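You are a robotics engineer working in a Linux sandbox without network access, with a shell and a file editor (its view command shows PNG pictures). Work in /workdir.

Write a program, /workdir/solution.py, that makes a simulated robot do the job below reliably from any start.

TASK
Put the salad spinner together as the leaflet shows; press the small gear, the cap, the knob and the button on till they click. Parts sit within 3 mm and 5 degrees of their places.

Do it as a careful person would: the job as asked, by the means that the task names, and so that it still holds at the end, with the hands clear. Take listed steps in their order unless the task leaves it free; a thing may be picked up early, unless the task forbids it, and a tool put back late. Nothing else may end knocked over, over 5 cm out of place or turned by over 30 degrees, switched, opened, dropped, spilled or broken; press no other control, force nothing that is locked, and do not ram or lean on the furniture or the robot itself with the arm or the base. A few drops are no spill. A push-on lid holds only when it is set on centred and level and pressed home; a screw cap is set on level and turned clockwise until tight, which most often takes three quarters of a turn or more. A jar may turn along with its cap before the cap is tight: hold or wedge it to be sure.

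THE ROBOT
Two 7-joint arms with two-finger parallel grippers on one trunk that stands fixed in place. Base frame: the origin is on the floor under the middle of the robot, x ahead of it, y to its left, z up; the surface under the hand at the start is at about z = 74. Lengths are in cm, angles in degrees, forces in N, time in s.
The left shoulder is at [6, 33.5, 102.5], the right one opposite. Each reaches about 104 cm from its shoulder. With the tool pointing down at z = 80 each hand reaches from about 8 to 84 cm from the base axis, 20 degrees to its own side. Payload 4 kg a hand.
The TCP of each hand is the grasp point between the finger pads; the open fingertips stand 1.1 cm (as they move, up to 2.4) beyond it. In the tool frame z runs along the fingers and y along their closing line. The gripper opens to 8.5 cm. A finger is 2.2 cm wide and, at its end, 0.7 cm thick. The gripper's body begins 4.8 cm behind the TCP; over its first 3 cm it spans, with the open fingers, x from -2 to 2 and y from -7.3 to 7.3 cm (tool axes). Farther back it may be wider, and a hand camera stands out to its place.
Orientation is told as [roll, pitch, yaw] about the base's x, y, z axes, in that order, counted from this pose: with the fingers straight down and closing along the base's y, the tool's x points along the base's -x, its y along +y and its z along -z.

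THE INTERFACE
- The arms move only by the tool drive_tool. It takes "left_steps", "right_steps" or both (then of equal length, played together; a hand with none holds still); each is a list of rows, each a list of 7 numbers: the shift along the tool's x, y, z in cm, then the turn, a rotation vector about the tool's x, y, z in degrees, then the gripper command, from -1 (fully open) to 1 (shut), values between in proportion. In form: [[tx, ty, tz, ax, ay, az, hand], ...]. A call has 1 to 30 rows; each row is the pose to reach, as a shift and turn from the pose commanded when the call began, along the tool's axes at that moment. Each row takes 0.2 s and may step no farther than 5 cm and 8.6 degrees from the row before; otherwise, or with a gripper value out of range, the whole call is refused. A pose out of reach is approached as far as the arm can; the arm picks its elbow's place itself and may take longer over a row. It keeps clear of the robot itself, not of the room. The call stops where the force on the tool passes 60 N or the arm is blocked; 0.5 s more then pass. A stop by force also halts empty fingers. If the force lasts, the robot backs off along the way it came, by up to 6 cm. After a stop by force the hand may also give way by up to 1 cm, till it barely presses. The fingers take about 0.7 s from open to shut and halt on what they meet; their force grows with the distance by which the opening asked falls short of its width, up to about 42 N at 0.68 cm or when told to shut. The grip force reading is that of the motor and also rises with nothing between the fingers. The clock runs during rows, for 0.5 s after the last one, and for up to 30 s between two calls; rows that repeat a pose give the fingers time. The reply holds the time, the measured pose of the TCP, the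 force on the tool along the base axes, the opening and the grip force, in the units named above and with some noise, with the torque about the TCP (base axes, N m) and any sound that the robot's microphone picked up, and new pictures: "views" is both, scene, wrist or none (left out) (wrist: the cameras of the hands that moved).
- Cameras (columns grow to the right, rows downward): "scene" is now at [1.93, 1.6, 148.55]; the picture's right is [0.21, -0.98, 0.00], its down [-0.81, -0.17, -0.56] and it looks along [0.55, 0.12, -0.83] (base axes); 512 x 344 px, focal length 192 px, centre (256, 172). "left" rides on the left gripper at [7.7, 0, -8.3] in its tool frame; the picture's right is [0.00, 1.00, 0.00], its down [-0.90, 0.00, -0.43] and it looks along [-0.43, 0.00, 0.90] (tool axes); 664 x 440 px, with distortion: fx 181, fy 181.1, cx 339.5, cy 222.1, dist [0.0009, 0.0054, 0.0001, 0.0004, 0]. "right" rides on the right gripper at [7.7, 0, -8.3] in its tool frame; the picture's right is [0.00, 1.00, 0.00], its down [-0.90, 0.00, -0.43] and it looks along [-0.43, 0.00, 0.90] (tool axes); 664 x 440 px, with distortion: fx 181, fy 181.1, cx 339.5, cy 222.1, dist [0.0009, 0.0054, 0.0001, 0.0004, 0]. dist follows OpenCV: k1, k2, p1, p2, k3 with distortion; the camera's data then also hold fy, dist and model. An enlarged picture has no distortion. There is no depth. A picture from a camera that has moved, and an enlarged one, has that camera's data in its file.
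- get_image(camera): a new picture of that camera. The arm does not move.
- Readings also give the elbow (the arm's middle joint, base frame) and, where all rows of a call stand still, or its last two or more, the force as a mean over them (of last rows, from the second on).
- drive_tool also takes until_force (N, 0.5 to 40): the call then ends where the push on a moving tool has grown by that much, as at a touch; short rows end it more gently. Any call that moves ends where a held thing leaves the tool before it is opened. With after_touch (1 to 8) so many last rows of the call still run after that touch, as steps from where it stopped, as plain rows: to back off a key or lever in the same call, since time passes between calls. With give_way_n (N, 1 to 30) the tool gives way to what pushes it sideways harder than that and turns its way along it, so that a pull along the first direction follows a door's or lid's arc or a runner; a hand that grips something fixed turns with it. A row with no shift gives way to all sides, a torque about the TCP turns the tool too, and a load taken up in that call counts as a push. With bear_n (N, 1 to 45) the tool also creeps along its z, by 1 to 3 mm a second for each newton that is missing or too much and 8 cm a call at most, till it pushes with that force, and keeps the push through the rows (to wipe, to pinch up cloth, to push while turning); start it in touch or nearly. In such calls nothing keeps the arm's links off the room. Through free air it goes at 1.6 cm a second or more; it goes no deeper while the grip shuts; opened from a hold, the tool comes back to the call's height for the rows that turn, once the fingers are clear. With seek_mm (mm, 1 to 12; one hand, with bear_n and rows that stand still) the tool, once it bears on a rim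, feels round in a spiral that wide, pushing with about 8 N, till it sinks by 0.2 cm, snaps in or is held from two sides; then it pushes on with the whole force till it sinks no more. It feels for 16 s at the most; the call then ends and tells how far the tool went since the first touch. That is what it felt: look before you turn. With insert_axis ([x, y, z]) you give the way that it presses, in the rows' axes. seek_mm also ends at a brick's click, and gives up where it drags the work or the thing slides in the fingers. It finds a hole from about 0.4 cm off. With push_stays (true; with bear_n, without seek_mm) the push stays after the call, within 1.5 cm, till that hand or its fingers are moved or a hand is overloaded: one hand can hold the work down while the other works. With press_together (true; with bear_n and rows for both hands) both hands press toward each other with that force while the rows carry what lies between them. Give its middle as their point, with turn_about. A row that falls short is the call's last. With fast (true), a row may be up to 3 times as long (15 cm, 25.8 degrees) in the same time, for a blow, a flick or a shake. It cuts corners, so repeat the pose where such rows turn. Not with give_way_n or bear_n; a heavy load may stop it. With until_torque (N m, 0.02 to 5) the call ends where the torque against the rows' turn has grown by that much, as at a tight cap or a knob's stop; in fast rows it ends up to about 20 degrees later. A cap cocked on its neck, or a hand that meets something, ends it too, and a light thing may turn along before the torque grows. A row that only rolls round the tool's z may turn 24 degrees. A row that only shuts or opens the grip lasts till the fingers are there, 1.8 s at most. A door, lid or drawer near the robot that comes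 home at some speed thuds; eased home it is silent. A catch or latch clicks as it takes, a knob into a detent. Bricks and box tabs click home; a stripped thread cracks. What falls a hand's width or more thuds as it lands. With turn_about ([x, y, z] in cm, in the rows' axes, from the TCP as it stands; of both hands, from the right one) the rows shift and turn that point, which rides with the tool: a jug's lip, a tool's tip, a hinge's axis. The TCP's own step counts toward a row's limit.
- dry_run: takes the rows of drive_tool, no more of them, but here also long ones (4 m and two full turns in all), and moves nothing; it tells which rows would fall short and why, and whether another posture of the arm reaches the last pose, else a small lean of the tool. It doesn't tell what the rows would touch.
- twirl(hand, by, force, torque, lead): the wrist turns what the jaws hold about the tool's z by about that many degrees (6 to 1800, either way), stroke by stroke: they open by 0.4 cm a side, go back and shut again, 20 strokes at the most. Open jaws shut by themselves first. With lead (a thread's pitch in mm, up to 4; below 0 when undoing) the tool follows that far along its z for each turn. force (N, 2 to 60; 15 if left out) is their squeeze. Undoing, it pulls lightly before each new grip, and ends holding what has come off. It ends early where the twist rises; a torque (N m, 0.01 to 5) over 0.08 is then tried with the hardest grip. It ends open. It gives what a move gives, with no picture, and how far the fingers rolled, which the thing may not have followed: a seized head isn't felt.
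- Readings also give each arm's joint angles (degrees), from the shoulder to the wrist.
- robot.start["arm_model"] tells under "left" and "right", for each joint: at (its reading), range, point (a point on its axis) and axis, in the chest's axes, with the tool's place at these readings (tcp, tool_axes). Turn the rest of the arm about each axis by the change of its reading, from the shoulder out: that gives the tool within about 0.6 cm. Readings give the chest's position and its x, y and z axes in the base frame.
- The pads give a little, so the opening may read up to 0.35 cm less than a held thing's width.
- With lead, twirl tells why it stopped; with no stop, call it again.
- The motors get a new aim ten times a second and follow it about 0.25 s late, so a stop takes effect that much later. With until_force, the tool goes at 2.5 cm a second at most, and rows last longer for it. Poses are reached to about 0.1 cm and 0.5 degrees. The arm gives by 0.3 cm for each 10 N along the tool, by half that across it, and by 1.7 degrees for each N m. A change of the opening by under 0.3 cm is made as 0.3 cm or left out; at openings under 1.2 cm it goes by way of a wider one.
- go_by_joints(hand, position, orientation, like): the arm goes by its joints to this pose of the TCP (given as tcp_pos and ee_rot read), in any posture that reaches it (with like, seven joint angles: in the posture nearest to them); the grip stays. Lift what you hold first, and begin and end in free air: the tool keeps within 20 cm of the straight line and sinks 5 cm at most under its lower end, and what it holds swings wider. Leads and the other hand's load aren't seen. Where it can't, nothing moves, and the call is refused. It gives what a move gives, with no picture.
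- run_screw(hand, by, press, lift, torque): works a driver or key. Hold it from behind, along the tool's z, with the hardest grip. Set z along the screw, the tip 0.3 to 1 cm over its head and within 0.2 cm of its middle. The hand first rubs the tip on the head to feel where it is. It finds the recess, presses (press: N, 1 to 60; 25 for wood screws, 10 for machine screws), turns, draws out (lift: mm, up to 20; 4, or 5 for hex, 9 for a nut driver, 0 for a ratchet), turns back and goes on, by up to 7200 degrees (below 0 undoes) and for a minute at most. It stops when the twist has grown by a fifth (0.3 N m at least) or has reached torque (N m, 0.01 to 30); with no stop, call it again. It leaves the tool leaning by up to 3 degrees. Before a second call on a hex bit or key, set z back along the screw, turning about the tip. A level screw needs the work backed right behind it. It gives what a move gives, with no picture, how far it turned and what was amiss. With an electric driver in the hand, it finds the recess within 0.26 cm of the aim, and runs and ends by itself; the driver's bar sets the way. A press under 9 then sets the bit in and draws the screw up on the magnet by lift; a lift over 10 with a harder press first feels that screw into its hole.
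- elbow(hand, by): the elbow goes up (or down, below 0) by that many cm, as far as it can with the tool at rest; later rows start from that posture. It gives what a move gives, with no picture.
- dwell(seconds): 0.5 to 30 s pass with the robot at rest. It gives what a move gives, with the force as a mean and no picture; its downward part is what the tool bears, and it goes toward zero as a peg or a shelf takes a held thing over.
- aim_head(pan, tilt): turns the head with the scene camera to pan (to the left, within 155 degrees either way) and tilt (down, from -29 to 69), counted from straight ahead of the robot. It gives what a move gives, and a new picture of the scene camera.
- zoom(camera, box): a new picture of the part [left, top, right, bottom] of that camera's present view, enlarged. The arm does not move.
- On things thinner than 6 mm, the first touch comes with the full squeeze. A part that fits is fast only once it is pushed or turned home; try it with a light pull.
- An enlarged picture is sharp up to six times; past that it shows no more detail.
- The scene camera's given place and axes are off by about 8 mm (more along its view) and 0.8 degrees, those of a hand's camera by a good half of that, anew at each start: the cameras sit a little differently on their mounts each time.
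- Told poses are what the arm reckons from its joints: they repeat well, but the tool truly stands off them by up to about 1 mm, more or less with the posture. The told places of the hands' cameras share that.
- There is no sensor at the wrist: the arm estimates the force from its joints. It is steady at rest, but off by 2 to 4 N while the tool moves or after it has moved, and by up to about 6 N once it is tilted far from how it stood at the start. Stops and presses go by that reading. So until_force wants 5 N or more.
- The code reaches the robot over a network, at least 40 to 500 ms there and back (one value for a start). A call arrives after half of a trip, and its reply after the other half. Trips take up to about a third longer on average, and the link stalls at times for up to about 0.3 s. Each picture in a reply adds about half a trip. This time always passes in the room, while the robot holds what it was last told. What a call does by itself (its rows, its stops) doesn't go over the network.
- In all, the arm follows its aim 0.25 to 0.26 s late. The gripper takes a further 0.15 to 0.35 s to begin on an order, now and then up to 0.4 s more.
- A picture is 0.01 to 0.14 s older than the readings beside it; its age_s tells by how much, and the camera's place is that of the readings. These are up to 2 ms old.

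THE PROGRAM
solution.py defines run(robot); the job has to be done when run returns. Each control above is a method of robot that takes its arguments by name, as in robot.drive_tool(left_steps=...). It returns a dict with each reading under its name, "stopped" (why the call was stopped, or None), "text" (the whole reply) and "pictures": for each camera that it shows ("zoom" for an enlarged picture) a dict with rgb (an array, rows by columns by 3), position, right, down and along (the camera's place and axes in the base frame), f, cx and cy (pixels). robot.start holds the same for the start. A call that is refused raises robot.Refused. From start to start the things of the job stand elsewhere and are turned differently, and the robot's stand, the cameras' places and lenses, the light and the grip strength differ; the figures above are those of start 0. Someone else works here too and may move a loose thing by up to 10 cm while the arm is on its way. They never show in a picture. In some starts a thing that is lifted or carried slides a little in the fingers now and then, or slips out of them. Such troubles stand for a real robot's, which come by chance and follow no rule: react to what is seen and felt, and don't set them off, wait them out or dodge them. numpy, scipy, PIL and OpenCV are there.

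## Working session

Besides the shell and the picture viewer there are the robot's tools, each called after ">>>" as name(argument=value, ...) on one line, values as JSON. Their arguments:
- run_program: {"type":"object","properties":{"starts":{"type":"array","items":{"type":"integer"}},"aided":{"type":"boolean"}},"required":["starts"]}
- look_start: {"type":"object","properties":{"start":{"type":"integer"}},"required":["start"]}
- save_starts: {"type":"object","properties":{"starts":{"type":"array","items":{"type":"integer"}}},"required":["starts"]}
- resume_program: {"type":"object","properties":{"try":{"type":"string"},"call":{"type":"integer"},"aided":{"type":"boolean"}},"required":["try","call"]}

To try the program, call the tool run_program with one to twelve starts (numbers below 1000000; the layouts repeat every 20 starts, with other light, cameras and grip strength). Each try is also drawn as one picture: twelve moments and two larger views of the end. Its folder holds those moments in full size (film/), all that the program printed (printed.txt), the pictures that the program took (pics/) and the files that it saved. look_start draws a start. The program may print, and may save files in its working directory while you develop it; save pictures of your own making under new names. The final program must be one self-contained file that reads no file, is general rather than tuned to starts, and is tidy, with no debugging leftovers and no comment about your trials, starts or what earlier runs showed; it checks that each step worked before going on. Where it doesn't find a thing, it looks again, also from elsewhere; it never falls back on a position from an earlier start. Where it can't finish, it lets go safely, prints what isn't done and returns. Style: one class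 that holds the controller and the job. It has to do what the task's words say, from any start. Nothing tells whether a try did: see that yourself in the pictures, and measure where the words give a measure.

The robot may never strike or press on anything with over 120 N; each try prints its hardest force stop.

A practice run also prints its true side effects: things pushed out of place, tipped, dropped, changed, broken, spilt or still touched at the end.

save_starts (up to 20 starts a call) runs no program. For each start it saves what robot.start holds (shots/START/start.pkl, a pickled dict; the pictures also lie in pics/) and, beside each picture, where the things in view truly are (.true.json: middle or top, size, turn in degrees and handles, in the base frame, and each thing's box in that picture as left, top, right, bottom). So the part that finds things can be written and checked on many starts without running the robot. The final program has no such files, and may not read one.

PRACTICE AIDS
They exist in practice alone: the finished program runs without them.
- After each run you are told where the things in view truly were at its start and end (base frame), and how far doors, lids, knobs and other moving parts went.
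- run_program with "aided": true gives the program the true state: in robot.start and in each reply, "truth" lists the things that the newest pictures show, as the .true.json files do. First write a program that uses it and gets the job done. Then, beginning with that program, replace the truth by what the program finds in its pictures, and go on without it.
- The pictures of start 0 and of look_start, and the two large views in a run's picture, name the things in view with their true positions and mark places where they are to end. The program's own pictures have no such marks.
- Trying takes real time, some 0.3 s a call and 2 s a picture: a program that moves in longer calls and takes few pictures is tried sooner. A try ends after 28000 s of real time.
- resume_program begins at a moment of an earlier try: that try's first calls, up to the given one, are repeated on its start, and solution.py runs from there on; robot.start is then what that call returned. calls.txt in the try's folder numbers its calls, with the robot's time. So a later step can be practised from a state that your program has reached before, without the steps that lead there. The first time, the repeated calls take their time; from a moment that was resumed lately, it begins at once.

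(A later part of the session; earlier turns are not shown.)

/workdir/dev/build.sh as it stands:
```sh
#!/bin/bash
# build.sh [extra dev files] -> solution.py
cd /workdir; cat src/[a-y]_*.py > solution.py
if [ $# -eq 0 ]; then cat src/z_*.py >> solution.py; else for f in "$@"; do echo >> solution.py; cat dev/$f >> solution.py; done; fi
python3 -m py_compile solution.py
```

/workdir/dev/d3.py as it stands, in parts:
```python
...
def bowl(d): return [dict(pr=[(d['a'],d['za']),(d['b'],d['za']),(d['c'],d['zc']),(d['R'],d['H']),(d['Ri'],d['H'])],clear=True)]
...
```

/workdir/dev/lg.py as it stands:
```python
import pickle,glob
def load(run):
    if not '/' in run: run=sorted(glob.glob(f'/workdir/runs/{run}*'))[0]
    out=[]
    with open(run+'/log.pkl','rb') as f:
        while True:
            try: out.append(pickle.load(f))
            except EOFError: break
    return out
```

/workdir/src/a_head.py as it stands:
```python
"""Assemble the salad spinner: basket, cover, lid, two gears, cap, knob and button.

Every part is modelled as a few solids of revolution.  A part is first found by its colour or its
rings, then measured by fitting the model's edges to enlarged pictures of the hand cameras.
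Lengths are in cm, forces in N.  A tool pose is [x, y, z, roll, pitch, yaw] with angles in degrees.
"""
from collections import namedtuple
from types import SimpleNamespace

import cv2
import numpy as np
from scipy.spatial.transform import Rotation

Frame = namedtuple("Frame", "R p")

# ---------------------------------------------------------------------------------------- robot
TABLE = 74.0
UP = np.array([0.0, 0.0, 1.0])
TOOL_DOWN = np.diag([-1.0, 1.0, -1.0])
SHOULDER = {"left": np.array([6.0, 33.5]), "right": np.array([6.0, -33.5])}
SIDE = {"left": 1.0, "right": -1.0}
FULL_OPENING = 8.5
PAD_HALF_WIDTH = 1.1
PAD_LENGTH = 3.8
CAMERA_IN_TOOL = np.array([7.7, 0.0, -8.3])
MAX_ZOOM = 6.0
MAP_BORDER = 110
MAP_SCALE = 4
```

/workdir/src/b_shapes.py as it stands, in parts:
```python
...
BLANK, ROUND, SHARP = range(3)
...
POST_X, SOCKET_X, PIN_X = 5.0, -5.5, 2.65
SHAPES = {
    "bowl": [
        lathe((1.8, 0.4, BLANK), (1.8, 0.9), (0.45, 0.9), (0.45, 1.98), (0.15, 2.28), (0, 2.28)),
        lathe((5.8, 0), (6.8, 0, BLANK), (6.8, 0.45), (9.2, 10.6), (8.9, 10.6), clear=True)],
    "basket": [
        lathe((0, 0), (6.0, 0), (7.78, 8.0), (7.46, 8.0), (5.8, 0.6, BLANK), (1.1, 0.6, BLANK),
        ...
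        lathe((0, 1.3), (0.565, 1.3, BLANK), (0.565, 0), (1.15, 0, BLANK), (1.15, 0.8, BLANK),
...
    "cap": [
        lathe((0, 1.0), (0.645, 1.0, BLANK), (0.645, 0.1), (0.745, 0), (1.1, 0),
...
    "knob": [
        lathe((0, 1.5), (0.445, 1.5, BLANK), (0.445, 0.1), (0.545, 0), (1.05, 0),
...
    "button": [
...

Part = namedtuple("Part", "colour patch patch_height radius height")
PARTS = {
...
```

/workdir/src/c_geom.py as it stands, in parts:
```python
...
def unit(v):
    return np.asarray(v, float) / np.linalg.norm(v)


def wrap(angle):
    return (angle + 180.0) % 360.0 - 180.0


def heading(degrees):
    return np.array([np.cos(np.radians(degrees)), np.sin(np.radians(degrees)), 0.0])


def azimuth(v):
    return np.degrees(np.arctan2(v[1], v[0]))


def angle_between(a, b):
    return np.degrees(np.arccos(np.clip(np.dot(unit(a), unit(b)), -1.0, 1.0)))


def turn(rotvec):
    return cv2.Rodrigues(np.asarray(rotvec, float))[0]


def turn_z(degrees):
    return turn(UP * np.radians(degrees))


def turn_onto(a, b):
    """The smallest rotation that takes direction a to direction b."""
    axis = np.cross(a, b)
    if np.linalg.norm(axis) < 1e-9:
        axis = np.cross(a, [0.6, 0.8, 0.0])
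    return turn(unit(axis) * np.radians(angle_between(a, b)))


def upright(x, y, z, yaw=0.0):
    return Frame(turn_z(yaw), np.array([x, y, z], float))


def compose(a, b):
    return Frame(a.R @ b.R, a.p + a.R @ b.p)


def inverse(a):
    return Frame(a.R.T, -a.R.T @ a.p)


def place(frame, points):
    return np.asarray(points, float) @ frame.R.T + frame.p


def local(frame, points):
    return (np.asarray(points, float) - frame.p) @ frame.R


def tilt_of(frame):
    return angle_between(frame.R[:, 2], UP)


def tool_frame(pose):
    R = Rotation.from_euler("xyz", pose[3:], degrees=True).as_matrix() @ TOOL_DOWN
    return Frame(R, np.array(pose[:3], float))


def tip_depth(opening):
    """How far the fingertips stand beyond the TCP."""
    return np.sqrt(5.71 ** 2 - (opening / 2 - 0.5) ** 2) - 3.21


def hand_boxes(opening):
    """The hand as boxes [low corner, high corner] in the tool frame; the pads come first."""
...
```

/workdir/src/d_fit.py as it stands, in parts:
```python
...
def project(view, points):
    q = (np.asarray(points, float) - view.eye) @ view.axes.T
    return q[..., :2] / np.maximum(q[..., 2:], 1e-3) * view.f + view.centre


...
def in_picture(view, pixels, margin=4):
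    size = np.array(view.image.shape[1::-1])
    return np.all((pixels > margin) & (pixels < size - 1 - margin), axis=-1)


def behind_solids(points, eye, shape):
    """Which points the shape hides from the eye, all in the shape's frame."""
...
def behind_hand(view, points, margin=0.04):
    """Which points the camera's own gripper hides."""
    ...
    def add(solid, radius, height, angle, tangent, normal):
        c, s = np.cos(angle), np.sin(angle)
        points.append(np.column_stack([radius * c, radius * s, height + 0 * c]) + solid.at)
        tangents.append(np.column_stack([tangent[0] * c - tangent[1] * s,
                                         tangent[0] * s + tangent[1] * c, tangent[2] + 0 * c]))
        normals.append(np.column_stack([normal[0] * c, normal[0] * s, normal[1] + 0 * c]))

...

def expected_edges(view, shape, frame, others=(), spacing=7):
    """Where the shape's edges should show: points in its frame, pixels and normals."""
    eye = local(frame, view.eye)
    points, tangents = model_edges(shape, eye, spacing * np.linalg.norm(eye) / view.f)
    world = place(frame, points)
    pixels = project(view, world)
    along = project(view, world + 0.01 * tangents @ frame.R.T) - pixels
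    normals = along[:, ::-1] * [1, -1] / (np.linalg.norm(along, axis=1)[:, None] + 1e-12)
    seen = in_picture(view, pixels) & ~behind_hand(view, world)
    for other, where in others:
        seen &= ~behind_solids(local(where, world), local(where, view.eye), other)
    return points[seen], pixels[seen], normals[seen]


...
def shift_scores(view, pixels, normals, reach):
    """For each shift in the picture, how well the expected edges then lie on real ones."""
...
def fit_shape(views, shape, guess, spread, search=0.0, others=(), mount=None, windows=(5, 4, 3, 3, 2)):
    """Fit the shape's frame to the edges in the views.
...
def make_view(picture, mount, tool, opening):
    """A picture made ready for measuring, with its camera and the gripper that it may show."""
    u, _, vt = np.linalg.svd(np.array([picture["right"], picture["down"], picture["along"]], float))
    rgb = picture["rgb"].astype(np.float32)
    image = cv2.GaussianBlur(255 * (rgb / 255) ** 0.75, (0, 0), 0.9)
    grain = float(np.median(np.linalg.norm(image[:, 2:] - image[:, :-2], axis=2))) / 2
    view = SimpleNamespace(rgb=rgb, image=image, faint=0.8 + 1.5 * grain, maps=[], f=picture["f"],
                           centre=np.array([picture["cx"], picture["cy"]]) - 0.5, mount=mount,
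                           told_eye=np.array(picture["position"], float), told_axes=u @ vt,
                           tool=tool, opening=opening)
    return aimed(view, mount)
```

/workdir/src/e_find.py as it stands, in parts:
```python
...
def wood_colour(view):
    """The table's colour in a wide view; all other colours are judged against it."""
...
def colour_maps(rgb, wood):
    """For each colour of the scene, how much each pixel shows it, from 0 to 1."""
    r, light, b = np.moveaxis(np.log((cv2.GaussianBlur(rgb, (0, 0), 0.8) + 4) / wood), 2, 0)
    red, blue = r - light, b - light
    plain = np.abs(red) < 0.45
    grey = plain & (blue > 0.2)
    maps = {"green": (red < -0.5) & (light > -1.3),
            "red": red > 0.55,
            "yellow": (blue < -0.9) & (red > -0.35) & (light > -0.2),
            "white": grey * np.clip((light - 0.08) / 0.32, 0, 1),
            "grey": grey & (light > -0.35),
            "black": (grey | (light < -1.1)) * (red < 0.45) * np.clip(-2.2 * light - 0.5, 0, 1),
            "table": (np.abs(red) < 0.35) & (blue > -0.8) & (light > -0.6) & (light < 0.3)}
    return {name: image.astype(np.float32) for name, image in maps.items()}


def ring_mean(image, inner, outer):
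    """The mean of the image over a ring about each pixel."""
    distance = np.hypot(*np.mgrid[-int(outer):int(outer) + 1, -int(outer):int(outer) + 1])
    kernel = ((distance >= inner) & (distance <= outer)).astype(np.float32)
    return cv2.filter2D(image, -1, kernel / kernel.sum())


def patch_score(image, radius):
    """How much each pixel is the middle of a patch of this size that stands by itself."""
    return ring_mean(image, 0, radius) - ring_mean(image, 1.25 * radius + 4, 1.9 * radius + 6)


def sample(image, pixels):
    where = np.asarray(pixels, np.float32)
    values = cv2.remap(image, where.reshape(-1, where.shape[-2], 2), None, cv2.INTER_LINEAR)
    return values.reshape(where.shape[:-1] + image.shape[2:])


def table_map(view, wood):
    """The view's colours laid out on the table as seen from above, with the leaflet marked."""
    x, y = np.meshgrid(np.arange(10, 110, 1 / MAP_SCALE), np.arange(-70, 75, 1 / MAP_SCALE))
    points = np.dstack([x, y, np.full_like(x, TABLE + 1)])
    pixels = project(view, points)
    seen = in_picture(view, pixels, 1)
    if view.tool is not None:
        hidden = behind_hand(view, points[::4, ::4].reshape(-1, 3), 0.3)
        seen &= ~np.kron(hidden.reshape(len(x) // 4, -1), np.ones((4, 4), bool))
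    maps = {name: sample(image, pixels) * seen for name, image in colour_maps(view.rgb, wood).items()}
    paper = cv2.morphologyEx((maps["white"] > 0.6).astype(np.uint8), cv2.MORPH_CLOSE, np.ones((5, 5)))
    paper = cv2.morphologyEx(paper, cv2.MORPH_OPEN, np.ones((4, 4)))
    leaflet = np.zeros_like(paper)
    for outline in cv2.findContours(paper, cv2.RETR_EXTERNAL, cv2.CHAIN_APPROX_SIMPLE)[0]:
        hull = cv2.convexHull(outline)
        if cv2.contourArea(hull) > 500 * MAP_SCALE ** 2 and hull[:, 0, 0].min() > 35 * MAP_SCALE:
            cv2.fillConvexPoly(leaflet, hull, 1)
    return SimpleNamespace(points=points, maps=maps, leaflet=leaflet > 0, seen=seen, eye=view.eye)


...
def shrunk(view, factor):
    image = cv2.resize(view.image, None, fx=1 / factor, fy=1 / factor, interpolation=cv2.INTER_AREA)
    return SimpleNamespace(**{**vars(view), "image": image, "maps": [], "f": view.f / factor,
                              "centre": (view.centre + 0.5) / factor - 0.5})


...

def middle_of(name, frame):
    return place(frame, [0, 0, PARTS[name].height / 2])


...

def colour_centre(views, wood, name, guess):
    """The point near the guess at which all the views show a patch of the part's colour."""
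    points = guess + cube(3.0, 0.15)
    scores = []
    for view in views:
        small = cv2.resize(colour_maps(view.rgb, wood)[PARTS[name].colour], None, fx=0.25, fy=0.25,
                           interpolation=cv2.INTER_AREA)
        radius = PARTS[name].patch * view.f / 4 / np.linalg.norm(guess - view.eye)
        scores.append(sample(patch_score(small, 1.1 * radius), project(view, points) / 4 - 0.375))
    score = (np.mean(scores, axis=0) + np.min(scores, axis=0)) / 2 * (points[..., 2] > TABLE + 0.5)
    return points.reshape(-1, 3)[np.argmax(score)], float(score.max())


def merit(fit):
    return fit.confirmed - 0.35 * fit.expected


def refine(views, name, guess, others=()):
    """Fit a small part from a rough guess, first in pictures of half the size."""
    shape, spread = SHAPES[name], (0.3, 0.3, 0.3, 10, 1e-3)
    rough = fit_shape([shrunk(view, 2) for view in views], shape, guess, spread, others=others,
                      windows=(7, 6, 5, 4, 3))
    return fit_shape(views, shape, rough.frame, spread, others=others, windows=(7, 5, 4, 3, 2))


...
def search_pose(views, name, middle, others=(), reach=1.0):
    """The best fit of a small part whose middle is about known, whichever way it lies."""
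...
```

View /workdir/pics/m.png

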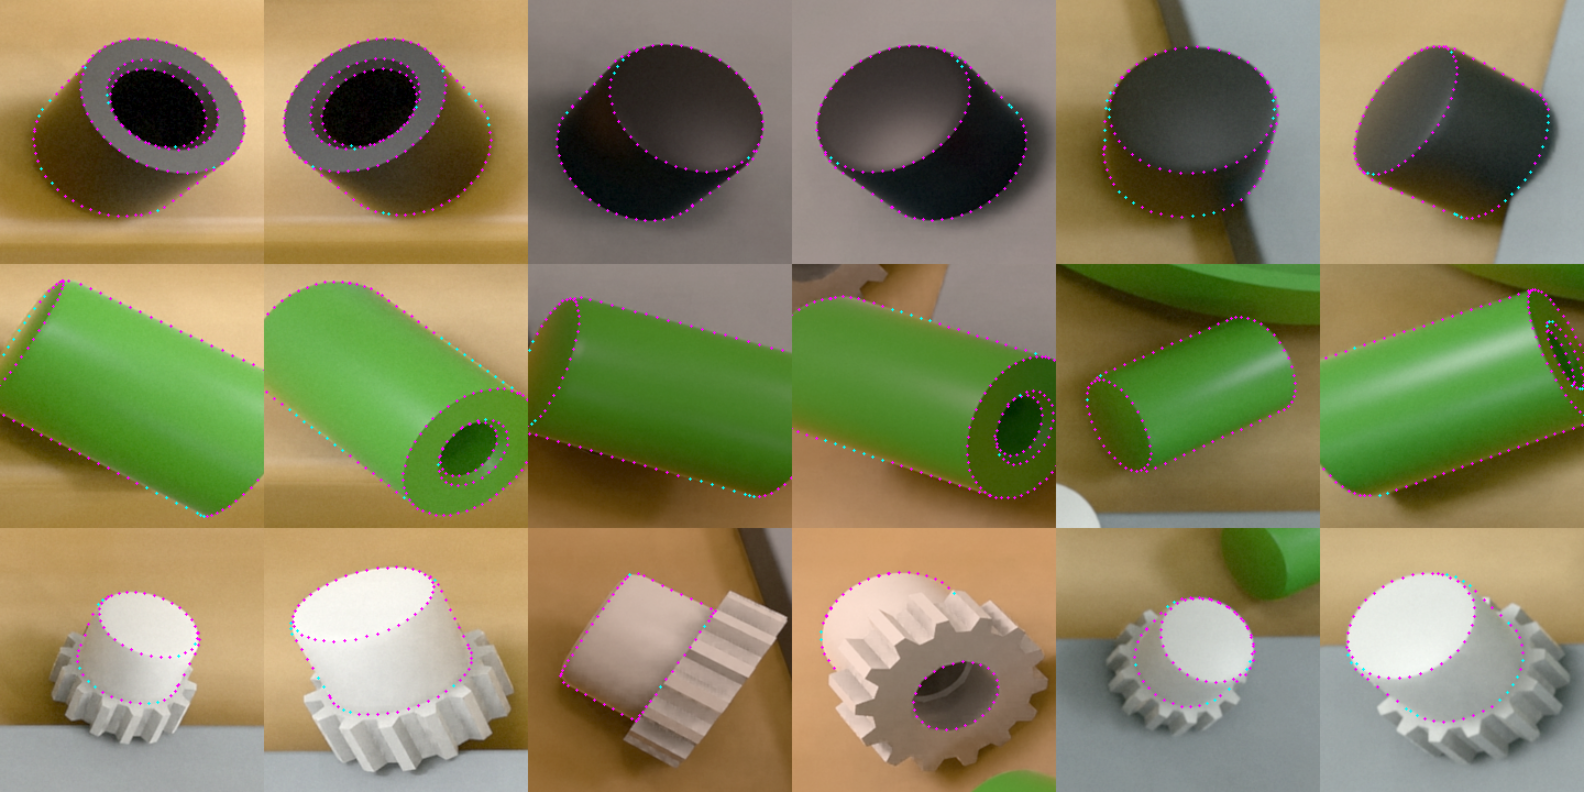

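```bash
cd /workdir; python3 - <<'E'
p='src/b_shapes.py'; s=open(p).read()
s=s.replace('''              (0.91, 0.8), (0.91, 2.0), (0, 2.1))],''','''              (0.95, 0.8), (0.95, 1.94, ROUND), (0.89, 2.04), (0, 2.1))],''')
s=s.replace('''(0.745, 0), (1.1, 0), (1.1, 1.41),
              (0, 1.5))],''','''(0.745, 0), (1.1, 0),
              (1.1, 1.3, ROUND), (1.04, 1.44), (0, 1.5))],''')
s=s.replace('''(0, 1.5), (0.43, 1.5, BLANK), (0.43, 0.1), (0.53, 0), (1.05, 0), (1.05, 3.31),
              (0, 3.4))],''','''(0, 1.5), (0.445, 1.5, BLANK), (0.445, 0.1), (0.545, 0), (1.05, 0),
              (1.05, 3.18, ROUND), (0.985, 3.34), (0, 3.4))],''')
open(p,'w').write(s)
E
cd dev; python3 t7.py | awk '{print $1,$2,$(NF-9),$(NF-8),$(NF-6),$(NF-4),$(NF-1)}' | paste - - - -; cat x2.py | head -60; python3 - <<'E'
import pickle,json
s=pickle.load(open('/workdir/shots/0/start.pkl','rb'))
print(json.dumps(s['arm_model']['right'])[:1500]); print(s.keys())
E
```

```text
24 small tilt 21.4/22 74.46 0.82 0.48	24 cap tilt 179.9/180 75.51 0.87 0.51	24 knob tilt 89.9/90 75.04 0.80 0.27	24 butto tilt 0.2/0 74.63 0.93 0.10
27 small tilt 22.4/22 74.47 0.79 0.48	27 cap tilt 0.1/0 74.67 0.87 0.44	27 knob tilt 89.9/90 75.01 0.85 0.28	27 butto tilt 90.7/90 74.97 0.77 0.15
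28 small tilt 98.8/99 75.23 0.88 0.48	28 cap tilt 0.2/0 74.69 0.89 0.55	28 knob tilt 89.9/90 75.77 0.84 0.30	28 butto tilt 0.1/0 74.63 0.92 0.17
30 small tilt 98.5/99 75.20 0.73 0.37	30 cap tilt 0.1/0 74.68 0.88 0.54	30 knob tilt 110.8/111 76.11 0.84 0.20	30 butto tilt 90.8/90 74.97 0.82 0.19
33 small tilt 0.2/0 74.73 0.85 0.56	33 cap tilt 0.2/0 74.70 0.86 0.36	33 knob tilt 0.1/0 74.73 0.84 0.40	33 butto tilt 0.2/0 74.62 0.95 0.02
34 small tilt 0.4/0 74.72 0.75 0.47	34 cap tilt 21.5/22 74.35 0.67 0.47	34 knob tilt 89.7/90 75.75 0.83 0.26	34 butto tilt 90.9/90 75.01 0.75 0.02
36 small tilt 0.5/0 74.74 0.79 0.52	36 cap tilt 25.0/25 74.42 0.76 0.39	36 knob tilt 90.1/90 75.04 0.83 0.27	36 butto tilt 90.8/90 74.99 0.74 0.04
def run(robot):
    import pickle
    with open('/workdir/runs/007_start0/log.pkl','rb') as f: st=pickle.load(f)[3]
    rec=_Rec(robot); now=robot.dwell(seconds=.5); rec.start=st
    s=X(rec); s.reading=now; s.yaw={h:now[h+'_ee_rot'][2] for h in SIDE}; s.grip={'left':.05,'right':.29}; u=np.array([0,0,1,0,0,0.])
    s.mount['right']=np.r_[np.radians([.18,.33,.39]),.346,.253,-.224]; s.mount['left']=np.r_[np.radians([-.05,-.34,.32]),-.176,.187,-.077]
    s.set_opening('left',8.5); s.set_opening('right',8.5)
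    c=lambda n:s.T[n]['centre'][:2]; h='right'
    lid=upright(49.138,10.997,83.85,-70.4)
    def push():
        for i in range(9):
            s.drive(h,[[0,0,.08,0,0,0,s.grip[h]],[0,0,.17,0,0,0,s.grip[h]],[0,0,.25,0,0,0,s.grip[h]]]); s.st(h,'push')
            n=i+1
            if 'click' in s.reading['text'] or s.force(h)[2]>44: break
        s.drive(h,[[0,0,.25,0,0,0,s.grip[h]]]*2); s.st(h,'more')
        s.drive(h,[[0,0,-.25*k,0,0,0,s.grip[h]] for k in range(1,n+2)]); s.st(h,'back')
    def under(name,held):
        P=compose(s.tool(h),held).p
        s.look('left',P+[0,0,.6],2)
    def put(name,held,t,yaw,above,rad,press=True):
        g=compose(s.tool(h),held); 
        R=turn_z(yaw-s.pose(h)[5])@g.R; tgt=Frame(turn_onto(R[:,2],UP)@R,np.array(t))
        p=s.pose_of(h,compose(tgt,inverse(held))); q=s.pose(h); q[2]=p[2]+5
        s.move(h,q,p+5*u,step=3); s.move(h,p+above*u); s.settle(h,p+above*u)
        held=s.inhand(h,name,held,rad,0); g=compose(s.tool(h),held); tgt=Frame(turn_onto(g.R[:,2],UP)@g.R,np.array(t))
        s.lower(h,held,tgt,above)
        if press: push()
        s.inhand(h,name,held,rad,0)
        s.release(h,s.opening(h)+1.5,6)
        return tgt
    offs=[(-9,0,15),(-3,-8,17)]
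    s.move('left',[45,28,82,0,-70,-90]) and None; s.st('left','obs')
    s.move('left',[38,32,100,0,0,0])
    g=s.meas(h,'small gear',upright(*c('small gear'),74.7),2,offs,dz=1)
    t=s.pick(h,g.p+[0,0,.95],1.8,0); held=compose(inverse(t),g); held=s.inhand(h,'small gear',held,2,1)
    put('small gear',held,place(lid,[0,0,1.1]),20,2.0,2.5); s.tr('spinner bowl','spinner lid','small gear')
    g=s.meas(h,'large gear',upright(*c('large gear'),74.7,-119),4.4,offs,dz=1)
    t=s.pick(h,g.p+[0,0,.95],2.7,azimuth(g.R[:,0])+180-15); held=compose(inverse(t),g); held=s.inhand(h,'large gear',held,4.4,1)
    lg=put('large gear',held,place(lid,[POST_X,0,1.1]),35,3.4,4.4,press=False); s.tr('spinner bowl','spinner lid','large gear')
    lg=s.meas(h,'large gear',lg,4.4,offs,dz=1,yaw=35,spread=(1,1,1,3,5))
    a=unit([-np.sin(.48),-.03,np.cos(.48)])
    g=s.meas(h,'cap',Frame(turn_onto(UP,a),np.array([39.1,-8.5,75.15])-.75*a),2,offs,dz=.7,spread=(1,1,1,8,.01)); a=g.R[:,2]
    T=Frame(turn_onto(UP,a)@turn_z(azimuth(a))@TOOL_DOWN@turn_z(0),g.p+a*(.35+tip_depth(2.2))); gp=s.pose_of(h,T); print(gp); back=np.r_[a,0,0,0]
    s.move(h,gp+14*u); s.set_opening(h,3.4); s.move(h,gp+4*back); s.move(h,gp+1*back); s.settle(h,gp+1*back); s.move(h,gp,step=.3,until_force=8); s.st(h,'down')
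    s.set_opening(h,0); s.st(h,'shut'); held=compose(inverse(s.tool(h)),g); s.move(h,gp+2*back,gp+2*back+12*u,step=2); held=s.inhand(h,'cap',held,2,.7)
    s.move(h,[*s.pose(h)[:3],0,0,35])
    put('cap',held,place(lg,[0,0,1.8]),35,1.5,2.5); s.tr('spinner bowl','spinner lid','large gear','gear cap')
    g=s.meas(h,'button',upright(*c('brake button'),74),2,offs,dz=1)
    t=s.pick(h,g.p+[0,0,.9],2.0,0); held=compose(inverse(t),g); held=s.inhand(h,'button',held,2,1)
    put('button',held,place(lid,[SOCKET_X,0,1.1]),35,1.2,2.5); s.tr('spinner bowl','spinner lid','brake button')
    a=heading(-126)
    g=s.meas(h,'knob',Frame(turn_onto(UP,a),np.array([42.9,-14.4,75.75])-1.7*a),2.6,offs,dz=1.7,spread=(1,1,.1,8,.01)); a=g.R[:,2]
    Rt=tool_frame(np.array([0,0,0,0,-25,azimuth(a)+180])).R; T=Frame(Rt,g.p+2.2*a-Rt[:,2]*(tip_depth(2.1)-.45)); gp=s.pose_of(h,T); print(gp); back=np.r_[-Rt[:,2],0,0,0]
    gp[5]=wrap(gp[5])
    s.move(h,gp+14*u); s.set_opening(h,3.4); s.move(h,gp+4*back); s.move(h,gp+1*back); s.settle(h,gp+1*back); s.move(h,gp,step=.3,until_force=8); s.st(h,'down')
    s.set_opening(h,0); s.st(h,'shut'); held=compose(inverse(s.tool(h)),g); s.move(h,gp+2*back,gp+2*back+10*u,step=2); held=s.inhand(h,'knob',held,2.6,1.7)
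    for yaw in (-90,-135,-180,-225):
        print(yaw,s.robot.dry_run(right_steps=s.rows(h,np.linspace(s.pose(h),[62,-18,86,0,65,yaw],5)[1:].tolist()+[np.array([62,-18,76,0,65,yaw])]))['text'])
    s.move(h,[62,-18,86,0,65,-180]); s.st(h,'tilted'); print(s.reading['right_joint angles'],s.reading['right_elbow'])
    held=s.inhand(h,'knob',held,2.6,1.7); g=compose(s.tool(h),held); tgt=Frame(turn_onto(g.R[:,2],UP)@g.R,np.array([62,-18,74.]))
{"at": [-38.11, 35.99, -79.02, 89.61, 35.54, 83.94, 137.36], "range": [[-175.0, 175.0], [-126.0, 126.0], [-175.0, 175.0], [2.0, 145.0], [-175.0, 175.0], [-117.0, 117.0], [-175.0, 175.0]], "point": [[6.0, -33.0, -12.84], [5.67, -33.42, 0.0], [15.0, -41.56, 17.02], [24.41, -48.78, 34.41], [39.3, -34.31, 32.56], [47.03, -27.15, 31.43], [47.02, -27.16, 14.69]], "axis": [[0.0, 0.0, 1.0], [0.6172, 0.7868, 0.0], [-0.4624, 0.3627, -0.8091], [-0.5074, 0.6402, 0.5769], [-0.7303, -0.6748, 0.1065], [-0.6787, 0.7344, -0.0013], [-0.0002, 0.0016, 1.0]], "slides": [false, false, false, false, false, false, false], "tcp": [47.02, -27.18, 0.48], "tool_axes": [[-1.0, -0.0017, -0.0002], [-0.0017, 1.0, -0.0016], [0.0002, -0.0016, -1.0]]}
dict_keys(['stopped', 'text', 't', 'left_tcp_pos', 'left_ee_rot', 'left_force', 'left_wrist_torque', 'left_gripper_width', 'left_grip_force', 'left_joint angles', 'left_elbow', 'right_tcp_pos', 'right_ee_rot', 'right_force', 'right_wrist_torque', 'right_gripper_width', 'right_grip_force', 'right_joint angles', 'right_elbow', 'chest position', 'chest axes', 'head pan, tilt', 'pictures', 'arm_model'])
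```

```bash
cd /workdir; python3 - <<'E'
import json
T={t['name']:t for t in json.load(open('shots/0/pics/000_scene.true.json'))['things']}
for n in ('spinner leaflet','checked tea towel'): print(T.get(n))
import sys; sys.path.insert(0,'dev')
from lg import load
L=load('008_start0')
for n,name,kw,r in L:
    if r.get('heard'): print(n,name,repr(r['heard']))
    if r.get('stopped') and n<40: print(n,r['stopped'])
for s in (24,27,28,30,31,33,34,36):
    L=load(f'009_start{s}'); r=L[0][3]; q=L[2][3]; print(s,r['left_joint angles'],r['right_joint angles'],'|',q['left_joint angles'],q['right_joint angles'],r['chest position'])
E
cat dev/t6.py; cat dev/x1.py | head -50
```

```text
{'name': 'spinner leaflet', 'centre': [86.4, 11.2, 87.3], 'size': [42.0, 19.3, 26.5], 'yaw': -92.0, 'tilt': 0, 'foot_top_z': [74.0, 100.5], 'box': [232, 66, 325, 141]}
None
32 stopped in row 7 (right hand): the force on the tool changed by as much as was asked; the commanded pose now lies on the row's line, as far along as the tool got
41 drive_tool 'snap'
118 drive_tool 'snap'
164 drive_tool 'snap'
247 drive_tool 'thud'
24 [25.3, 20.7, -25.9, 87.0, 9.1, 74.3, 127.8] [-49.0, 34.3, -88.0, 88.7, 34.2, 89.9, 141.3] | [71.7, -27.4, 73.1, 107.7, 26.4, 81.8, 175.3] [-93.2, 41.9, -111.2, 104.9, 38.5, 92.3, 157.6] [0.02, 0.0, 102.48]
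27 [-8.2, 22.5, -30.7, 85.3, 11.7, 75.3, 156.3] [5.5, 19.1, -32.6, 75.9, 10.2, 88.0, 143.0] | [-101.4, 27.4, -100.6, 104.6, 27.1, 81.7, 175.3] [-97.0, 36.4, -107.2, 104.8, 34.3, 87.6, 164.6] [-0.01, -0.0, 102.46]
28 [3.1, 33.3, -36.2, 72.7, 19.3, 79.9, 142.0] [37.8, 30.6, 69.9, 84.5, -28.6, 84.7, -147.9] | [-100.4, 28.4, -101.0, 104.5, 28.1, 82.5, 173.9] [70.8, 7.7, 112.1, 107.9, -7.5, 75.1, -136.5] [-0.0, -0.01, 102.49]
30 [-28.0, 25.0, -58.4, 81.1, 21.2, 85.5, 150.4] [-0.8, 20.5, -40.7, 81.3, 13.3, 83.0, 140.4] | [-99.2, 31.7, -103.8, 104.7, 30.8, 84.6, 169.8] [-99.3, 32.4, -104.4, 104.7, 31.2, 84.8, 169.5] [-0.0, 0.02, 102.49]
31 [18.8, 21.8, -20.2, 72.1, 7.4, 87.3, 142.0] [19.0, 26.0, 55.6, 86.5, -21.7, 78.9, -142.0] | [-96.1, 36.8, -107.3, 104.7, 34.8, 88.1, 163.6] [31.7, -3.9, 59.7, 107.8, 3.2, 73.8, -152.9] [0.02, 0.01, 102.47]
33 [-41.9, 27.3, -69.9, 92.4, 26.1, 78.7, 148.8] [38.6, 17.0, -6.2, 82.6, 1.8, 80.5, 135.1] | [-93.6, 41.0, -110.4, 104.8, 37.9, 91.4, 158.6] [71.8, -27.6, 73.2, 107.7, 26.2, 81.9, 175.5] [0.0, 0.0, 102.47]
34 [4.4, 19.1, -34.5, 73.3, 10.7, 90.7, 142.7] [-27.4, 29.6, -62.4, 84.9, 26.4, 81.2, 144.2] | [-95.5, 37.9, -108.2, 104.8, 35.7, 89.0, 162.2] [-95.8, 37.3, -107.8, 104.7, 35.3, 88.6, 162.9] [0.01, -0.01, 102.48]
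36 [-24.0, 33.0, -47.1, 77.9, 24.0, 79.2, 157.2] [12.5, 23.7, -28.7, 80.7, 11.5, 78.4, 138.8] | [-100.9, 28.2, -101.2, 104.6, 27.9, 82.4, 174.2] [-100.1, 31.4, -103.9, 104.9, 30.5, 83.9, 170.8] [0.01, -0.01, 102.49]
from off import *
import glob,time
D=pickle.load(open('m009.pkl','rb'))
def test(v,T,tag):
    tb=table_map(v,wood_colour(v)); s=tag+f' leaf x>{tb.points[tb.leaflet][:,0].min() if tb.leaflet.any() else -1:.0f}'
    for name in PARTS:
        if TN[name] not in T: continue
        c=np.array(T[TN[name]]['centre']); F=sightings(tb,name)
        E=[np.linalg.norm((at_height(v.eye,p,74+PARTS[name].patch_height)-c)[:2]) for _,p in F]
        k=[i for i,e in enumerate(E) if e<4]
        s+=f" |{name[:3]} "+(f"#{k[0]} {F[k[0]][0]:.2f}/{max([f[0] for i,f in enumerate(F) if i!=k[0]]+[0]):.2f} e{E[k[0]]:.1f}" if k else 'MISS')
    print(s)
for r in D:
    V=views_of(r,{'right':D[r]}); ns=sorted(V); test(V[ns[0]],V[ns[0]].truth,r[-2:])
for i in range(20):
    st=pickle.load(open(f'/workdir/shots/{i}/start.pkl','rb')); import json
    T=json.load(open(f'/workdir/shots/{i}/pics/000_scene.true.json')); T=T if isinstance(T,list) else T['things']
    test(make_view(st['pictures']['scene'],np.zeros(6),None,None),{t['name']:t for t in T},str(i))
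def run(robot):
    s=X(_Rec(robot)); c=lambda n:s.T[n]['centre'][:2]; u=np.array([0,0,1,0,0,0.])
    cover=s.cal('left','cover',upright(*c('basket cover'),74),8.5)
    s.move('left',[45,35,100,0,0,0])
    lid=s.cal('right','lid',upright(*c('spinner lid'),74,s.T['spinner lid']['yaw']),10.3)
    s.move('right',[45,-30,100,0,0,0])
    bowl=s.meas('left','bowl',upright(*c('spinner bowl'),74),11,[(-6,6,24),(-12,0,24)],dz=5)
    # shift the bowl by its rim
    t=s.pick('left',bowl.p+[0,8.85,8.6],.3,0,lift=1)
    s.look('left',bowl.p+[0,0,5],11)
    s.move('left',s.pose('left')+[-8,3,0,0,0,0],step=1); s.move('left',s.pose('left')-1.5*u,step=.2,until_force=6); s.st('left','bowl down'); s.release('left',2.5,10)
    s.tr('spinner bowl')
    bowl=s.meas('left','bowl',upright(*c('spinner bowl'),74),11,[(-6,6,24),(-12,0,24)],dz=5)
    bowl=s.meas('left','bowl',bowl,3,[(-6,0,26),(-12,6,26)],dz=1)
    basket=s.meas('left','basket',upright(*c('spinner basket'),74),9,[(-4,0,22),(-12,-5,22)],dz=7)
    t=s.pick('left',basket.p+[0,0,8.4],1.0,0,lift=12.5); held=compose(inverse(t),basket)
    held=s.inhand('left','basket',held,8.5,8)
    s.move('left',[*bowl.p[:2],s.pose('left')[2],0,0,0],step=2.5)
    s.lower('left',held,upright(*bowl.p[:2],74.9),2); s.inhand('left','basket',held,8.5,8); s.release('left',3)
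    s.tr('spinner bowl','spinner basket')
    basket=s.meas('left','basket',upright(*bowl.p[:2],74.9),9,[(-4,0,22),(-12,5,22)],dz=7,spread=(1,1,1,3,.01))
    cover=s.meas('left','cover',cover,8.5,[(-8,0,26)])
    t=s.pick('left',cover.p+[0,0,.42],3.0,0,lift=14); held=compose(inverse(t),cover)
    held=s.inhand('left','cover',held,8.5)
    s.move('left',[*bowl.p[:2],s.pose('left')[2],0,0,0],step=2.5)
    s.lower('left',held,Frame(np.eye(3),place(basket,[0,0,8])),4); s.inhand('left','cover',held,8.5); s.release('left',4.5)
    s.tr('spinner bowl','spinner basket','basket cover')
    s.meas('left','cover',Frame(np.eye(3),place(basket,[0,0,8])),9,[(-4,0,22),(-12,5,22)],spread=(1,1,1,3,.01))
    s.move('left',[40,38,100,0,0,0])
    cover=s.meas('right','cover',Frame(np.eye(3),place(basket,[0,0,8])),9,[(-6,0,22),(-12,-5,22)],spread=(1,1,1,3,.01))
    lid=s.meas('right','lid',lid,10.3,[(-8,0,26)])
    t=s.pick('right',place(lid,[POST_X,0,1.35]),1.2,azimuth(lid.R[:,0])+90,lift=13.5); held=compose(inverse(t),lid)
    held=s.inhand('right','lid',held,10.3,1)
    tgt=upright(*cover.p[:2],83.8,-70); g=s.pose_of('right',compose(tgt,inverse(held))); g[2]=s.pose('right')[2]; s.move('right',g,step=2.5)
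    s.lower('right',held,tgt,3.2); s.inhand('right','lid',held,10.3,1); s.release('right',3)
    s.tr('spinner bowl','spinner basket','basket cover','spinner lid')
    s.meas('right','lid',tgt,10.3,[(-6,0,20),(-12,-5,20)],spread=(1,1,1,3,3))
    s.look('right',tgt.p+[0,0,1.5],2)
    s.move('right',[45,-25,100,0,0,0]); s.tr('small gear','large gear','gear cap','crank knob','brake button')
```

```bash
cd /workdir/dev; python3 - <<'E'
from lg import load
import numpy as np
for s in (27,31,36,34):
    L=load(f'009_start{s}')
    for n,name,kw,r in L:
        if name=='drive_tool' and 'right_steps' in kw and n>16:
            p=np.array(r['right_tcp_pos']); d=np.hypot(p[0]-6,p[1]+33.5)
            if d<33: print(s,n,p.round(0),round(d),np.round(r['right_ee_rot']),np.round(r['right_joint angles']),np.round(r['right_elbow']),str(r['stopped'])[:60],[l[:110] for l in r['text'].split('\n') if 'short' in l])
E
```

```text
27 20 [ 21. -19.  82.] 21 [-0.  0.  0.] [-10.  49. -86. 145.  66.  56.  54.] [ 37. -40. 130.] None []
27 24 [ 32. -35.  82.] 26 [0. 0. 0.] [-56.  59. -89. 136.  68.  68. 105.] [ 25. -63. 124.] None []
27 26 [ 22. -14.  82.] 26 [ 0. -0. -0.] [ -2.  49. -81. 138.  65.  55.  56.] [ 37. -35. 130.] None []
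27 28 [ 22. -21.  82.] 21 [-0.  0.  0.] [-17.  49. -86. 145.  66.  56.  60.] [ 36. -43. 130.] None ['right hand out of reach, approached as far as the arm can: row 4 (row 4: joint 4 at its end (1 is at the shoul']
27 36 [ 25. -13.  82.] 28 [0. 0. 0.] [ -3.  51. -78. 134.  66.  56.  60.] [ 38. -36. 130.] None []
31 21 [ 39. -31.  82.] 33 [-0.  0.  0.] [  56.   67.   98.  128.  -67.   82. -108.] [ 29.  -1. 119.] None []
31 25 [ 28. -14.  82.] 30 [-0. -0.  0.] [  93.   74.  106.  134.  -67.   90. -136.] [  5.   8. 114.] None []
31 27 [ 28. -36.  82.] 22 [ 0.  0. -0.] [  13.   18.   26.  145.  -22.   21. -148.] [ 19. -31. 142.] None []
31 29 [ 28. -30.  82.] 22 [0. 0. 0.] [  20.   16.   14.  145.  -12.   20. -175.] [ 17. -29. 143.] None ['right hand out of reach, approached as far as the arm can: row 5 (row 5: joint 4, 7 at its end (1 is at the sh']
31 31 [ 28. -30.  82.] 22 [0. 0. 0.] [  20.   16.   14.  145.  -12.   20. -174.] [ 17. -30. 143.] None ['right hand out of reach, approached as far as the arm can: row 3 (row 3: joint 4, 7 at its end (1 is at the sh']
31 33 [ 28. -29.  82.] 22 [0. 0. 0.] [  23.   16.   15.  145.  -13.   20. -177.] [ 17. -29. 143.] None ['right hand out of reach, approached as far as the arm can: row 3 (row 3: joint 4, 7 at its end (1 is at the sh']
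31 35 [ 28. -29.  82.] 22 [0. 0. 0.] [  23.   16.   16.  145.  -12.   21. -176.] [ 17. -29. 143.] None ['right hand out of reach, approached as far as the arm can: row 3 (row 3: joint 4, 7 at its end (1 is at the sh']
36 24 [ 32. -34.  82.] 26 [0. 0. 0.] [-48.  33. -61. 137.  52.  38. 126.] [ 20. -50. 138.] None []
36 28 [26. -9. 82.] 32 [ 0. -0.  0.] [ 12.  36. -53. 128.  48.  38.  80.] [ 30. -29. 137.] None []
36 36 [ 20. -17.  82.] 22 [0. 0. 0.] [  2.  34. -67. 145.  60.  36.  62.] [ 29. -33. 138.] None ['right hand out of reach, approached as far as the arm can: row 8 (row 8: joint 4 at its end (1 is at the shoul']
34 22 [ 32. -19.  83.] 30 [ 0. -0.  0.] [-15.  38. -62. 130.  52.  43.  96.] [ 30. -40. 136.] None []
34 24 [ 32. -41.  82.] 27 [ 0. -0. -0.] [-64.  38. -68. 135.  56.  44. 134.] [ 16. -57. 136.] None []
34 28 [ 30. -19.  82.] 28 [ 0.  0. -0.] [-10.  33. -54. 134.  49.  36.  97.] [ 28. -38. 138.] None []
34 32 [ 36. -21.  82.] 33 [-0. -0. -0.] [-17.  37. -55. 126.  48.  42. 109.] [ 29. -41. 137.] None []
34 36 [ 25. -24.  82.] 21 [-0.  0.  0.] [-27.  50. -85. 145.  67.  55.  72.] [ 34. -48. 130.] None ['right hand out of reach, approached as far as the arm can: row 8 (row 8: joint 4 at its end (1 is at the shoul']
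```

```bash
cd /workdir; python3 - <<'E'
p='src/a_head.py'; s=open(p).read()
s=s.replace('''FULL_OPENING = 8.5
''','''SHOULDER_HEIGHT = 102.5
UPPER_ARM, FOREARM, WRIST_TO_TCP = 42.0, 31.4, 31.0
WRIST_RANGE = (26.5, 71.3)
REST_POSE = {hand: np.array([43, 59 * side, 104, 0, 0, 125 * side]) for hand, side in SIDE.items()}
REST_JOINTS = [-60, 30, -45, 88, 21, 78, 70]
FULL_OPENING = 8.5
''').replace('CAMERA_IN_TOOL = np.array([7.7, 0.0, -8.3])\n','')
open(p,'w').write(s)

p='src/b_shapes.py'; s=open(p).read()
s=s[:s.index('Part = namedtuple')]+'''# A part shows as a patch of its colour with this radius at this height.
Part = namedtuple("Part", "colour patch patch_height radius height")
PARTS = {
    "bowl": Part("white", 1.5, 0.9, 9.2, 10.6),
    "basket": Part("grey", 8.3, 4.8, 7.8, 11.4),
    "cover": Part("yellow", 7.0, 0.3, 7.9, 1.4),
    "lid": Part("green", 8.5, 1.7, 9.6, 3.9),
    "small gear": Part("white", 1.0, 1.9, 1.3, 2.1),
    "large gear": Part("white", 3.3, 1.5, 3.9, 2.3),
    "cap": Part("black", 1.1, 1.2, 1.1, 1.5),
    "knob": Part("green", 1.3, 1.4, 1.05, 3.4),
    "button": Part("red", 1.1, 1.4, 1.0, 2.2),
}

# The upright cylinder of each part that the pads take; the fingertips stay above its low end.
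Band = namedtuple("Band", "x radius low high")
BANDS = {
    "basket": Band(0, 0.5, 8.4, 11.2),
    "cover": Band(0, 1.5, 0.42, 1.4),
    "lid": Band(POST_X, 0.6, 1.35, 3.75),
    "small gear": Band(0, 0.95, 0.95, 1.95),
    "large gear": Band(0, 1.35, 0.95, 1.8),
    "cap": Band(0, 1.1, 0.25, 1.35),
    "knob": Band(0, 1.05, 0.8, 3.2),
    "button": Band(0, 1.0, 0.88, 2.0),
}

# The leaflet's steps: the part below, the seat on it and how deep the two go into each other.
Step = namedtuple("Step", "base seat depth clicks")
STEPS = {
    "basket": Step("bowl", (0, 0, 0.95), 1.35, False),
    "cover": Step("basket", (0, 0, 8.02), 3.4, False),
    "lid": Step("cover", (0, 0, 0.85), 1.75, False),
    "small gear": Step("lid", (0, 0, 1.1), 1.42, True),
    "large gear": Step("lid", (POST_X, 0, 1.1), 2.8, False),
    "cap": Step("large gear", (0, 0, 1.8), 1.0, True),
    "knob": Step("large gear", (PIN_X, 0, 0.8), 1.5, True),
    "button": Step("lid", (SOCKET_X, 0, 1.1), 0.7, True),
}
CRANK_ANGLE = -60.0
PRESS_LIMIT = 52.0


def surface_points(shape, spacing):
    points = []
    for solid in shape:
        for a, b in zip(solid.corners[:-1], solid.corners[1:]):
            for radius, height in np.linspace(a, b, int(np.linalg.norm(b - a) / spacing) + 2):
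                angle = np.linspace(0, 2 * np.pi, int(2 * np.pi * radius / spacing) + 2)[1:]
                points.append(solid.at + np.column_stack(
                    [radius * np.cos(angle), radius * np.sin(angle), np.full(len(angle), height)]))
    return np.vstack(points)


SURFACES = {name: surface_points(SHAPES[name], 0.6 if part.radius > 5 else 0.25)
            for name, part in PARTS.items()}

'''
open(p,'w').write(s)

p='src/c_geom.py'; s=open(p).read()
s=s.replace('''def tool_frame(pose):''','''def moved(frame, shift):
    return Frame(frame.R, frame.p + shift)


def middle_of(name, frame):
    return place(frame, [0, 0, PARTS[name].height / 2])


def frame_about(name, middle, axis):
    return Frame(turn_onto(UP, axis), middle - unit(axis) * PARTS[name].height / 2)


def lowest_point(name, frame):
    return place(frame, SURFACES[name])[:, 2].min()


def is_small(name):
    return PARTS[name].radius < 2


def tool_frame(pose):''')
s=s.rstrip('\n')+'''


def hand_corners(opening):
    """The corners of the hand's boxes, eight to a box."""
    boxes = hand_boxes(opening)
    return np.stack([boxes[:, [i, j, k], [0, 1, 2]] for i, j, k in np.ndindex(2, 2, 2)], axis=1)


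def hand_gap(tool, opening, points, enough=4.0):
    """The distance from the hand to the nearest of the points."""
    boxes, q = hand_boxes(opening), local(tool, points)
    q = q[np.all((q > boxes.min(axis=(0, 1)) - enough) & (q < boxes.max(axis=(0, 1)) + enough), axis=1)]
    outside = np.maximum(np.maximum(boxes[:, 0] - q[:, None], q[:, None] - boxes[:, 1]), 0)
    return float(np.sqrt((outside ** 2).sum(axis=2).min(initial=enough ** 2)))


def part_gap(name, frame, points):
    """The distance from the cylinder round a part to the nearest of the points."""
    x, y, z = local(frame, points).T
    radial = np.maximum(np.hypot(x, y) - PARTS[name].radius, 0)
    axial = np.maximum(np.maximum(-z, z - PARTS[name].height), 0)
    return float(np.hypot(radial, axial).min())


def wrist_of(hand, tool):
    """The wrist's place as seen from the shoulder."""
    return tool.p - WRIST_TO_TCP * tool.R[:, 2] - [*SHOULDER[hand], SHOULDER_HEIGHT]


def twist_of(hand, tool):
    """How far the tool is turned outward from the wrist's stop, where the camera faces the shoulder."""
    yaw = azimuth(tool.R[:, 1]) - 90
    return 150 + wrap(SIDE[hand] * (yaw - azimuth(wrist_of(hand, tool))) - 150)


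def reaches(hand, tool):
    """Whether the arm can hold the tool there with its elbow up."""
    wrist = wrist_of(hand, tool)
    span, along = np.linalg.norm(wrist), unit(wrist)
    if not WRIST_RANGE[0] < span < WRIST_RANGE[1]:
        return False
    share = (UPPER_ARM ** 2 - FOREARM ** 2 + span ** 2) / (2 * span)
    elbow = share * along + np.sqrt(UPPER_ARM ** 2 - share ** 2) * unit(UP - along[2] * along)
    return angle_between(wrist - elbow, tool.R[:, 2]) < 106 and 20 < twist_of(hand, tool) < 290


def pose_of(hand, tool):
    """The tool frame as a pose, with its yaw in the turn that the wrist can reach there."""
    roll, pitch, yaw = Rotation.from_matrix(tool.R @ TOOL_DOWN).as_euler("xyz", degrees=True)
    about = azimuth(wrist_of(hand, tool)) + SIDE[hand] * twist_of(hand, tool)
    return np.array([*tool.p, roll, pitch, about + wrap(yaw - about)])


def raised(hand, pose, height):
    """The pose at another height, drawn toward the shoulder if the arm is too short for it."""
    pose = np.array([*pose[:2], height, *pose[3:]])
    wrist = wrist_of(hand, tool_frame(pose))
    longest = np.sqrt(max(WRIST_RANGE[1] ** 2 - wrist[2] ** 2, 0))
    pose[:2] -= unit(wrist[:2]) * max(np.linalg.norm(wrist[:2]) - longest, 0)
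    return pose


def between(poses, step, degrees):
    """Poses along the straight lines through the given ones, without the first."""
    path = []
    for a, b in zip(poses[:-1], poses[1:]):
        count = max(np.linalg.norm((b - a)[:3]) / step, np.abs((b - a)[3:]).sum() / degrees)
        path += list(np.linspace(a, b, int(count) + 2)[1:])
    return path


def grasps(name, pitch, spin):
    """Tool frames on the part, in its frame, with the length of each pad's hold; deepest first.

    The fingers lean from the part's axis by pitch and close across the heading spin.
    """
    band, R = BANDS[name], tool_frame([0, 0, 0, 0, pitch, spin]).R
    corner = PAD_HALF_WIDTH * abs(R[2, 0])
    outward = np.sign(np.sin(np.radians(pitch))) * -heading(spin)
    if abs(pitch) < 40:
        low, beyond = band.low + corner, [0.0]
    else:
        low, beyond = corner + (0.2 if name != "small gear" else band.low), [0.7, 0.55, 0.4, 0.25, 0.1]
    heights = np.arange(low, band.high, 0.15)
    if abs(pitch) > 90:
        heights = np.arange(PARTS[name].height - 0.2 - corner, 0, -0.15)
    line = np.arange(band.low if name == "small gear" else min(band.low, 0.15), band.high, 0.05)
    axis = np.column_stack([np.full(len(line), band.x), 0 * line, line])
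    for height in heights:
        for overshoot in beyond:
            tips = Frame(R, np.array([band.x, 0, height]) + overshoot * outward)
            x, _, z = local(tips, axis).T
            hold = 0.05 * np.count_nonzero((np.abs(x) < PAD_HALF_WIDTH - 0.1) & (z < -0.05))
            yield moved(tips, -R[:, 2] * tip_depth(2 * band.radius)), hold


'''
open(p,'w').write(s)

p='src/d_fit.py'; s=open(p).read()
s=s.replace('''    size = np.array(view.image.shape[1::-1])
    return np.all((pixels > margin) & (pixels < size - 1 - margin), axis=-1)''','''    return np.all((pixels > margin) & (pixels < view.size - 1 - margin), axis=-1)''')
s=s.replace('''def expected_edges(view, shape, frame, others=(), spacing=7):''','''def in_sight(view, points, others):
    """Which points the view shows, with other shapes standing about."""
    seen = in_picture(view, project(view, points)) & ~behind_hand(view, points)
    for shape, frame in others:
        seen &= ~behind_solids(local(frame, points), local(frame, view.eye), shape)
    return seen


def expected_edges(view, shape, frame, others=(), spacing=7):''')
s=s.replace('''    seen = in_picture(view, pixels) & ~behind_hand(view, world)
    for other, where in others:
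        seen &= ~behind_solids(local(where, world), local(where, view.eye), other)
    return points[seen], pixels[seen], normals[seen]''','''    seen = in_sight(view, world, others)
    return points[seen], pixels[seen], normals[seen]''')
s=s.replace('''                           tool=tool, opening=opening)''','''                           size=np.array(rgb.shape[1::-1]), tool=tool, opening=opening)''')
open(p,'w').write(s)

p='src/e_find.py'; s=open(p).read()
s=s.replace('''            "table": (np''','''            "wood": (np.abs(red) < 0.2) & (np.abs(blue) < 0.22) & (np.abs(light) < 0.5),
            "table": (np''')
a=s.index('def table_map'); b=s.index('# ---',a)
s=s[:a]+'''def plan_view(views, wood, height=TABLE + 1):
    """The views' colours laid out on a level plane as seen from above; later views cover earlier."""
    x, y = np.meshgrid(np.arange(10, 110, 1 / MAP_SCALE), np.arange(-70, 75, 1 / MAP_SCALE))
    points, maps = np.dstack([x, y, np.full_like(x, height)]), {}
    for view in views:
        pixels = project(view, points)
        hidden = behind_hand(view, points[::4, ::4].reshape(-1, 3), 0.3).reshape(len(x) // 4, -1)
        seen = in_picture(view, pixels, 2) & ~np.kron(hidden, np.ones((4, 4), bool))
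        for colour, image in colour_maps(view.rgb, wood).items():
            maps[colour] = np.where(seen, sample(image, pixels), maps.get(colour, np.float32(0)))
    return SimpleNamespace(points=points, maps=maps, eye=views[0].eye)


def leaflet_area(plan):
    """The part of the plan view that the standing leaflet covers."""
    paper = (plan.maps["white"] > 0.6).astype(np.uint8)
    paper = cv2.morphologyEx(paper, cv2.MORPH_CLOSE, np.ones((5, 5)))
    paper = cv2.morphologyEx(paper, cv2.MORPH_OPEN, np.ones((4, 4)))
    area = np.zeros_like(paper)
    for outline in cv2.findContours(paper, cv2.RETR_EXTERNAL, cv2.CHAIN_APPROX_SIMPLE)[0]:
        hull = cv2.convexHull(outline)
        if cv2.contourArea(hull) > 500 * MAP_SCALE ** 2 and hull[:, 0, 0].min() > 35 * MAP_SCALE:
            cv2.fillConvexPoly(area, hull, 1)
    return area > 0


def leaflet_points(plan, area):
    """The leaflet as a wall that leans back from the near edge of its area."""
    foot = np.array([row[covered][0] for row, covered in zip(plan.points[::4], area[::4])
                     if covered.any()]).reshape(-1, 3)
    return np.vstack([foot + [0.3 * rise, 0, rise] for rise in range(27)])


def at_height(eye, point, height):
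    """Where the line from the eye through the point is at this height."""
    return eye + (point - eye) * (height - eye[2]) / (point[2] - eye[2])


def sightings(plan, name, allowed, count=3):
    """Upright frames where the part may stand on the plan view's plane, the likeliest first."""
    part, floor = PARTS[name], plan.points[0, 0, 2] - 1
    radius = part.patch * MAP_SCALE
    score = patch_score(plan.maps[part.colour], radius)
    if part.patch < 4:
        around = np.maximum(plan.maps["table"], plan.maps["green"] * (part.colour != "green"))
        score *= np.minimum(1.5 * ring_mean(around, 1.25 * radius + 4, 1.9 * radius + 10), 1)
    score *= allowed
    found = []
    while len(found) < count and score.max() > 0.2:
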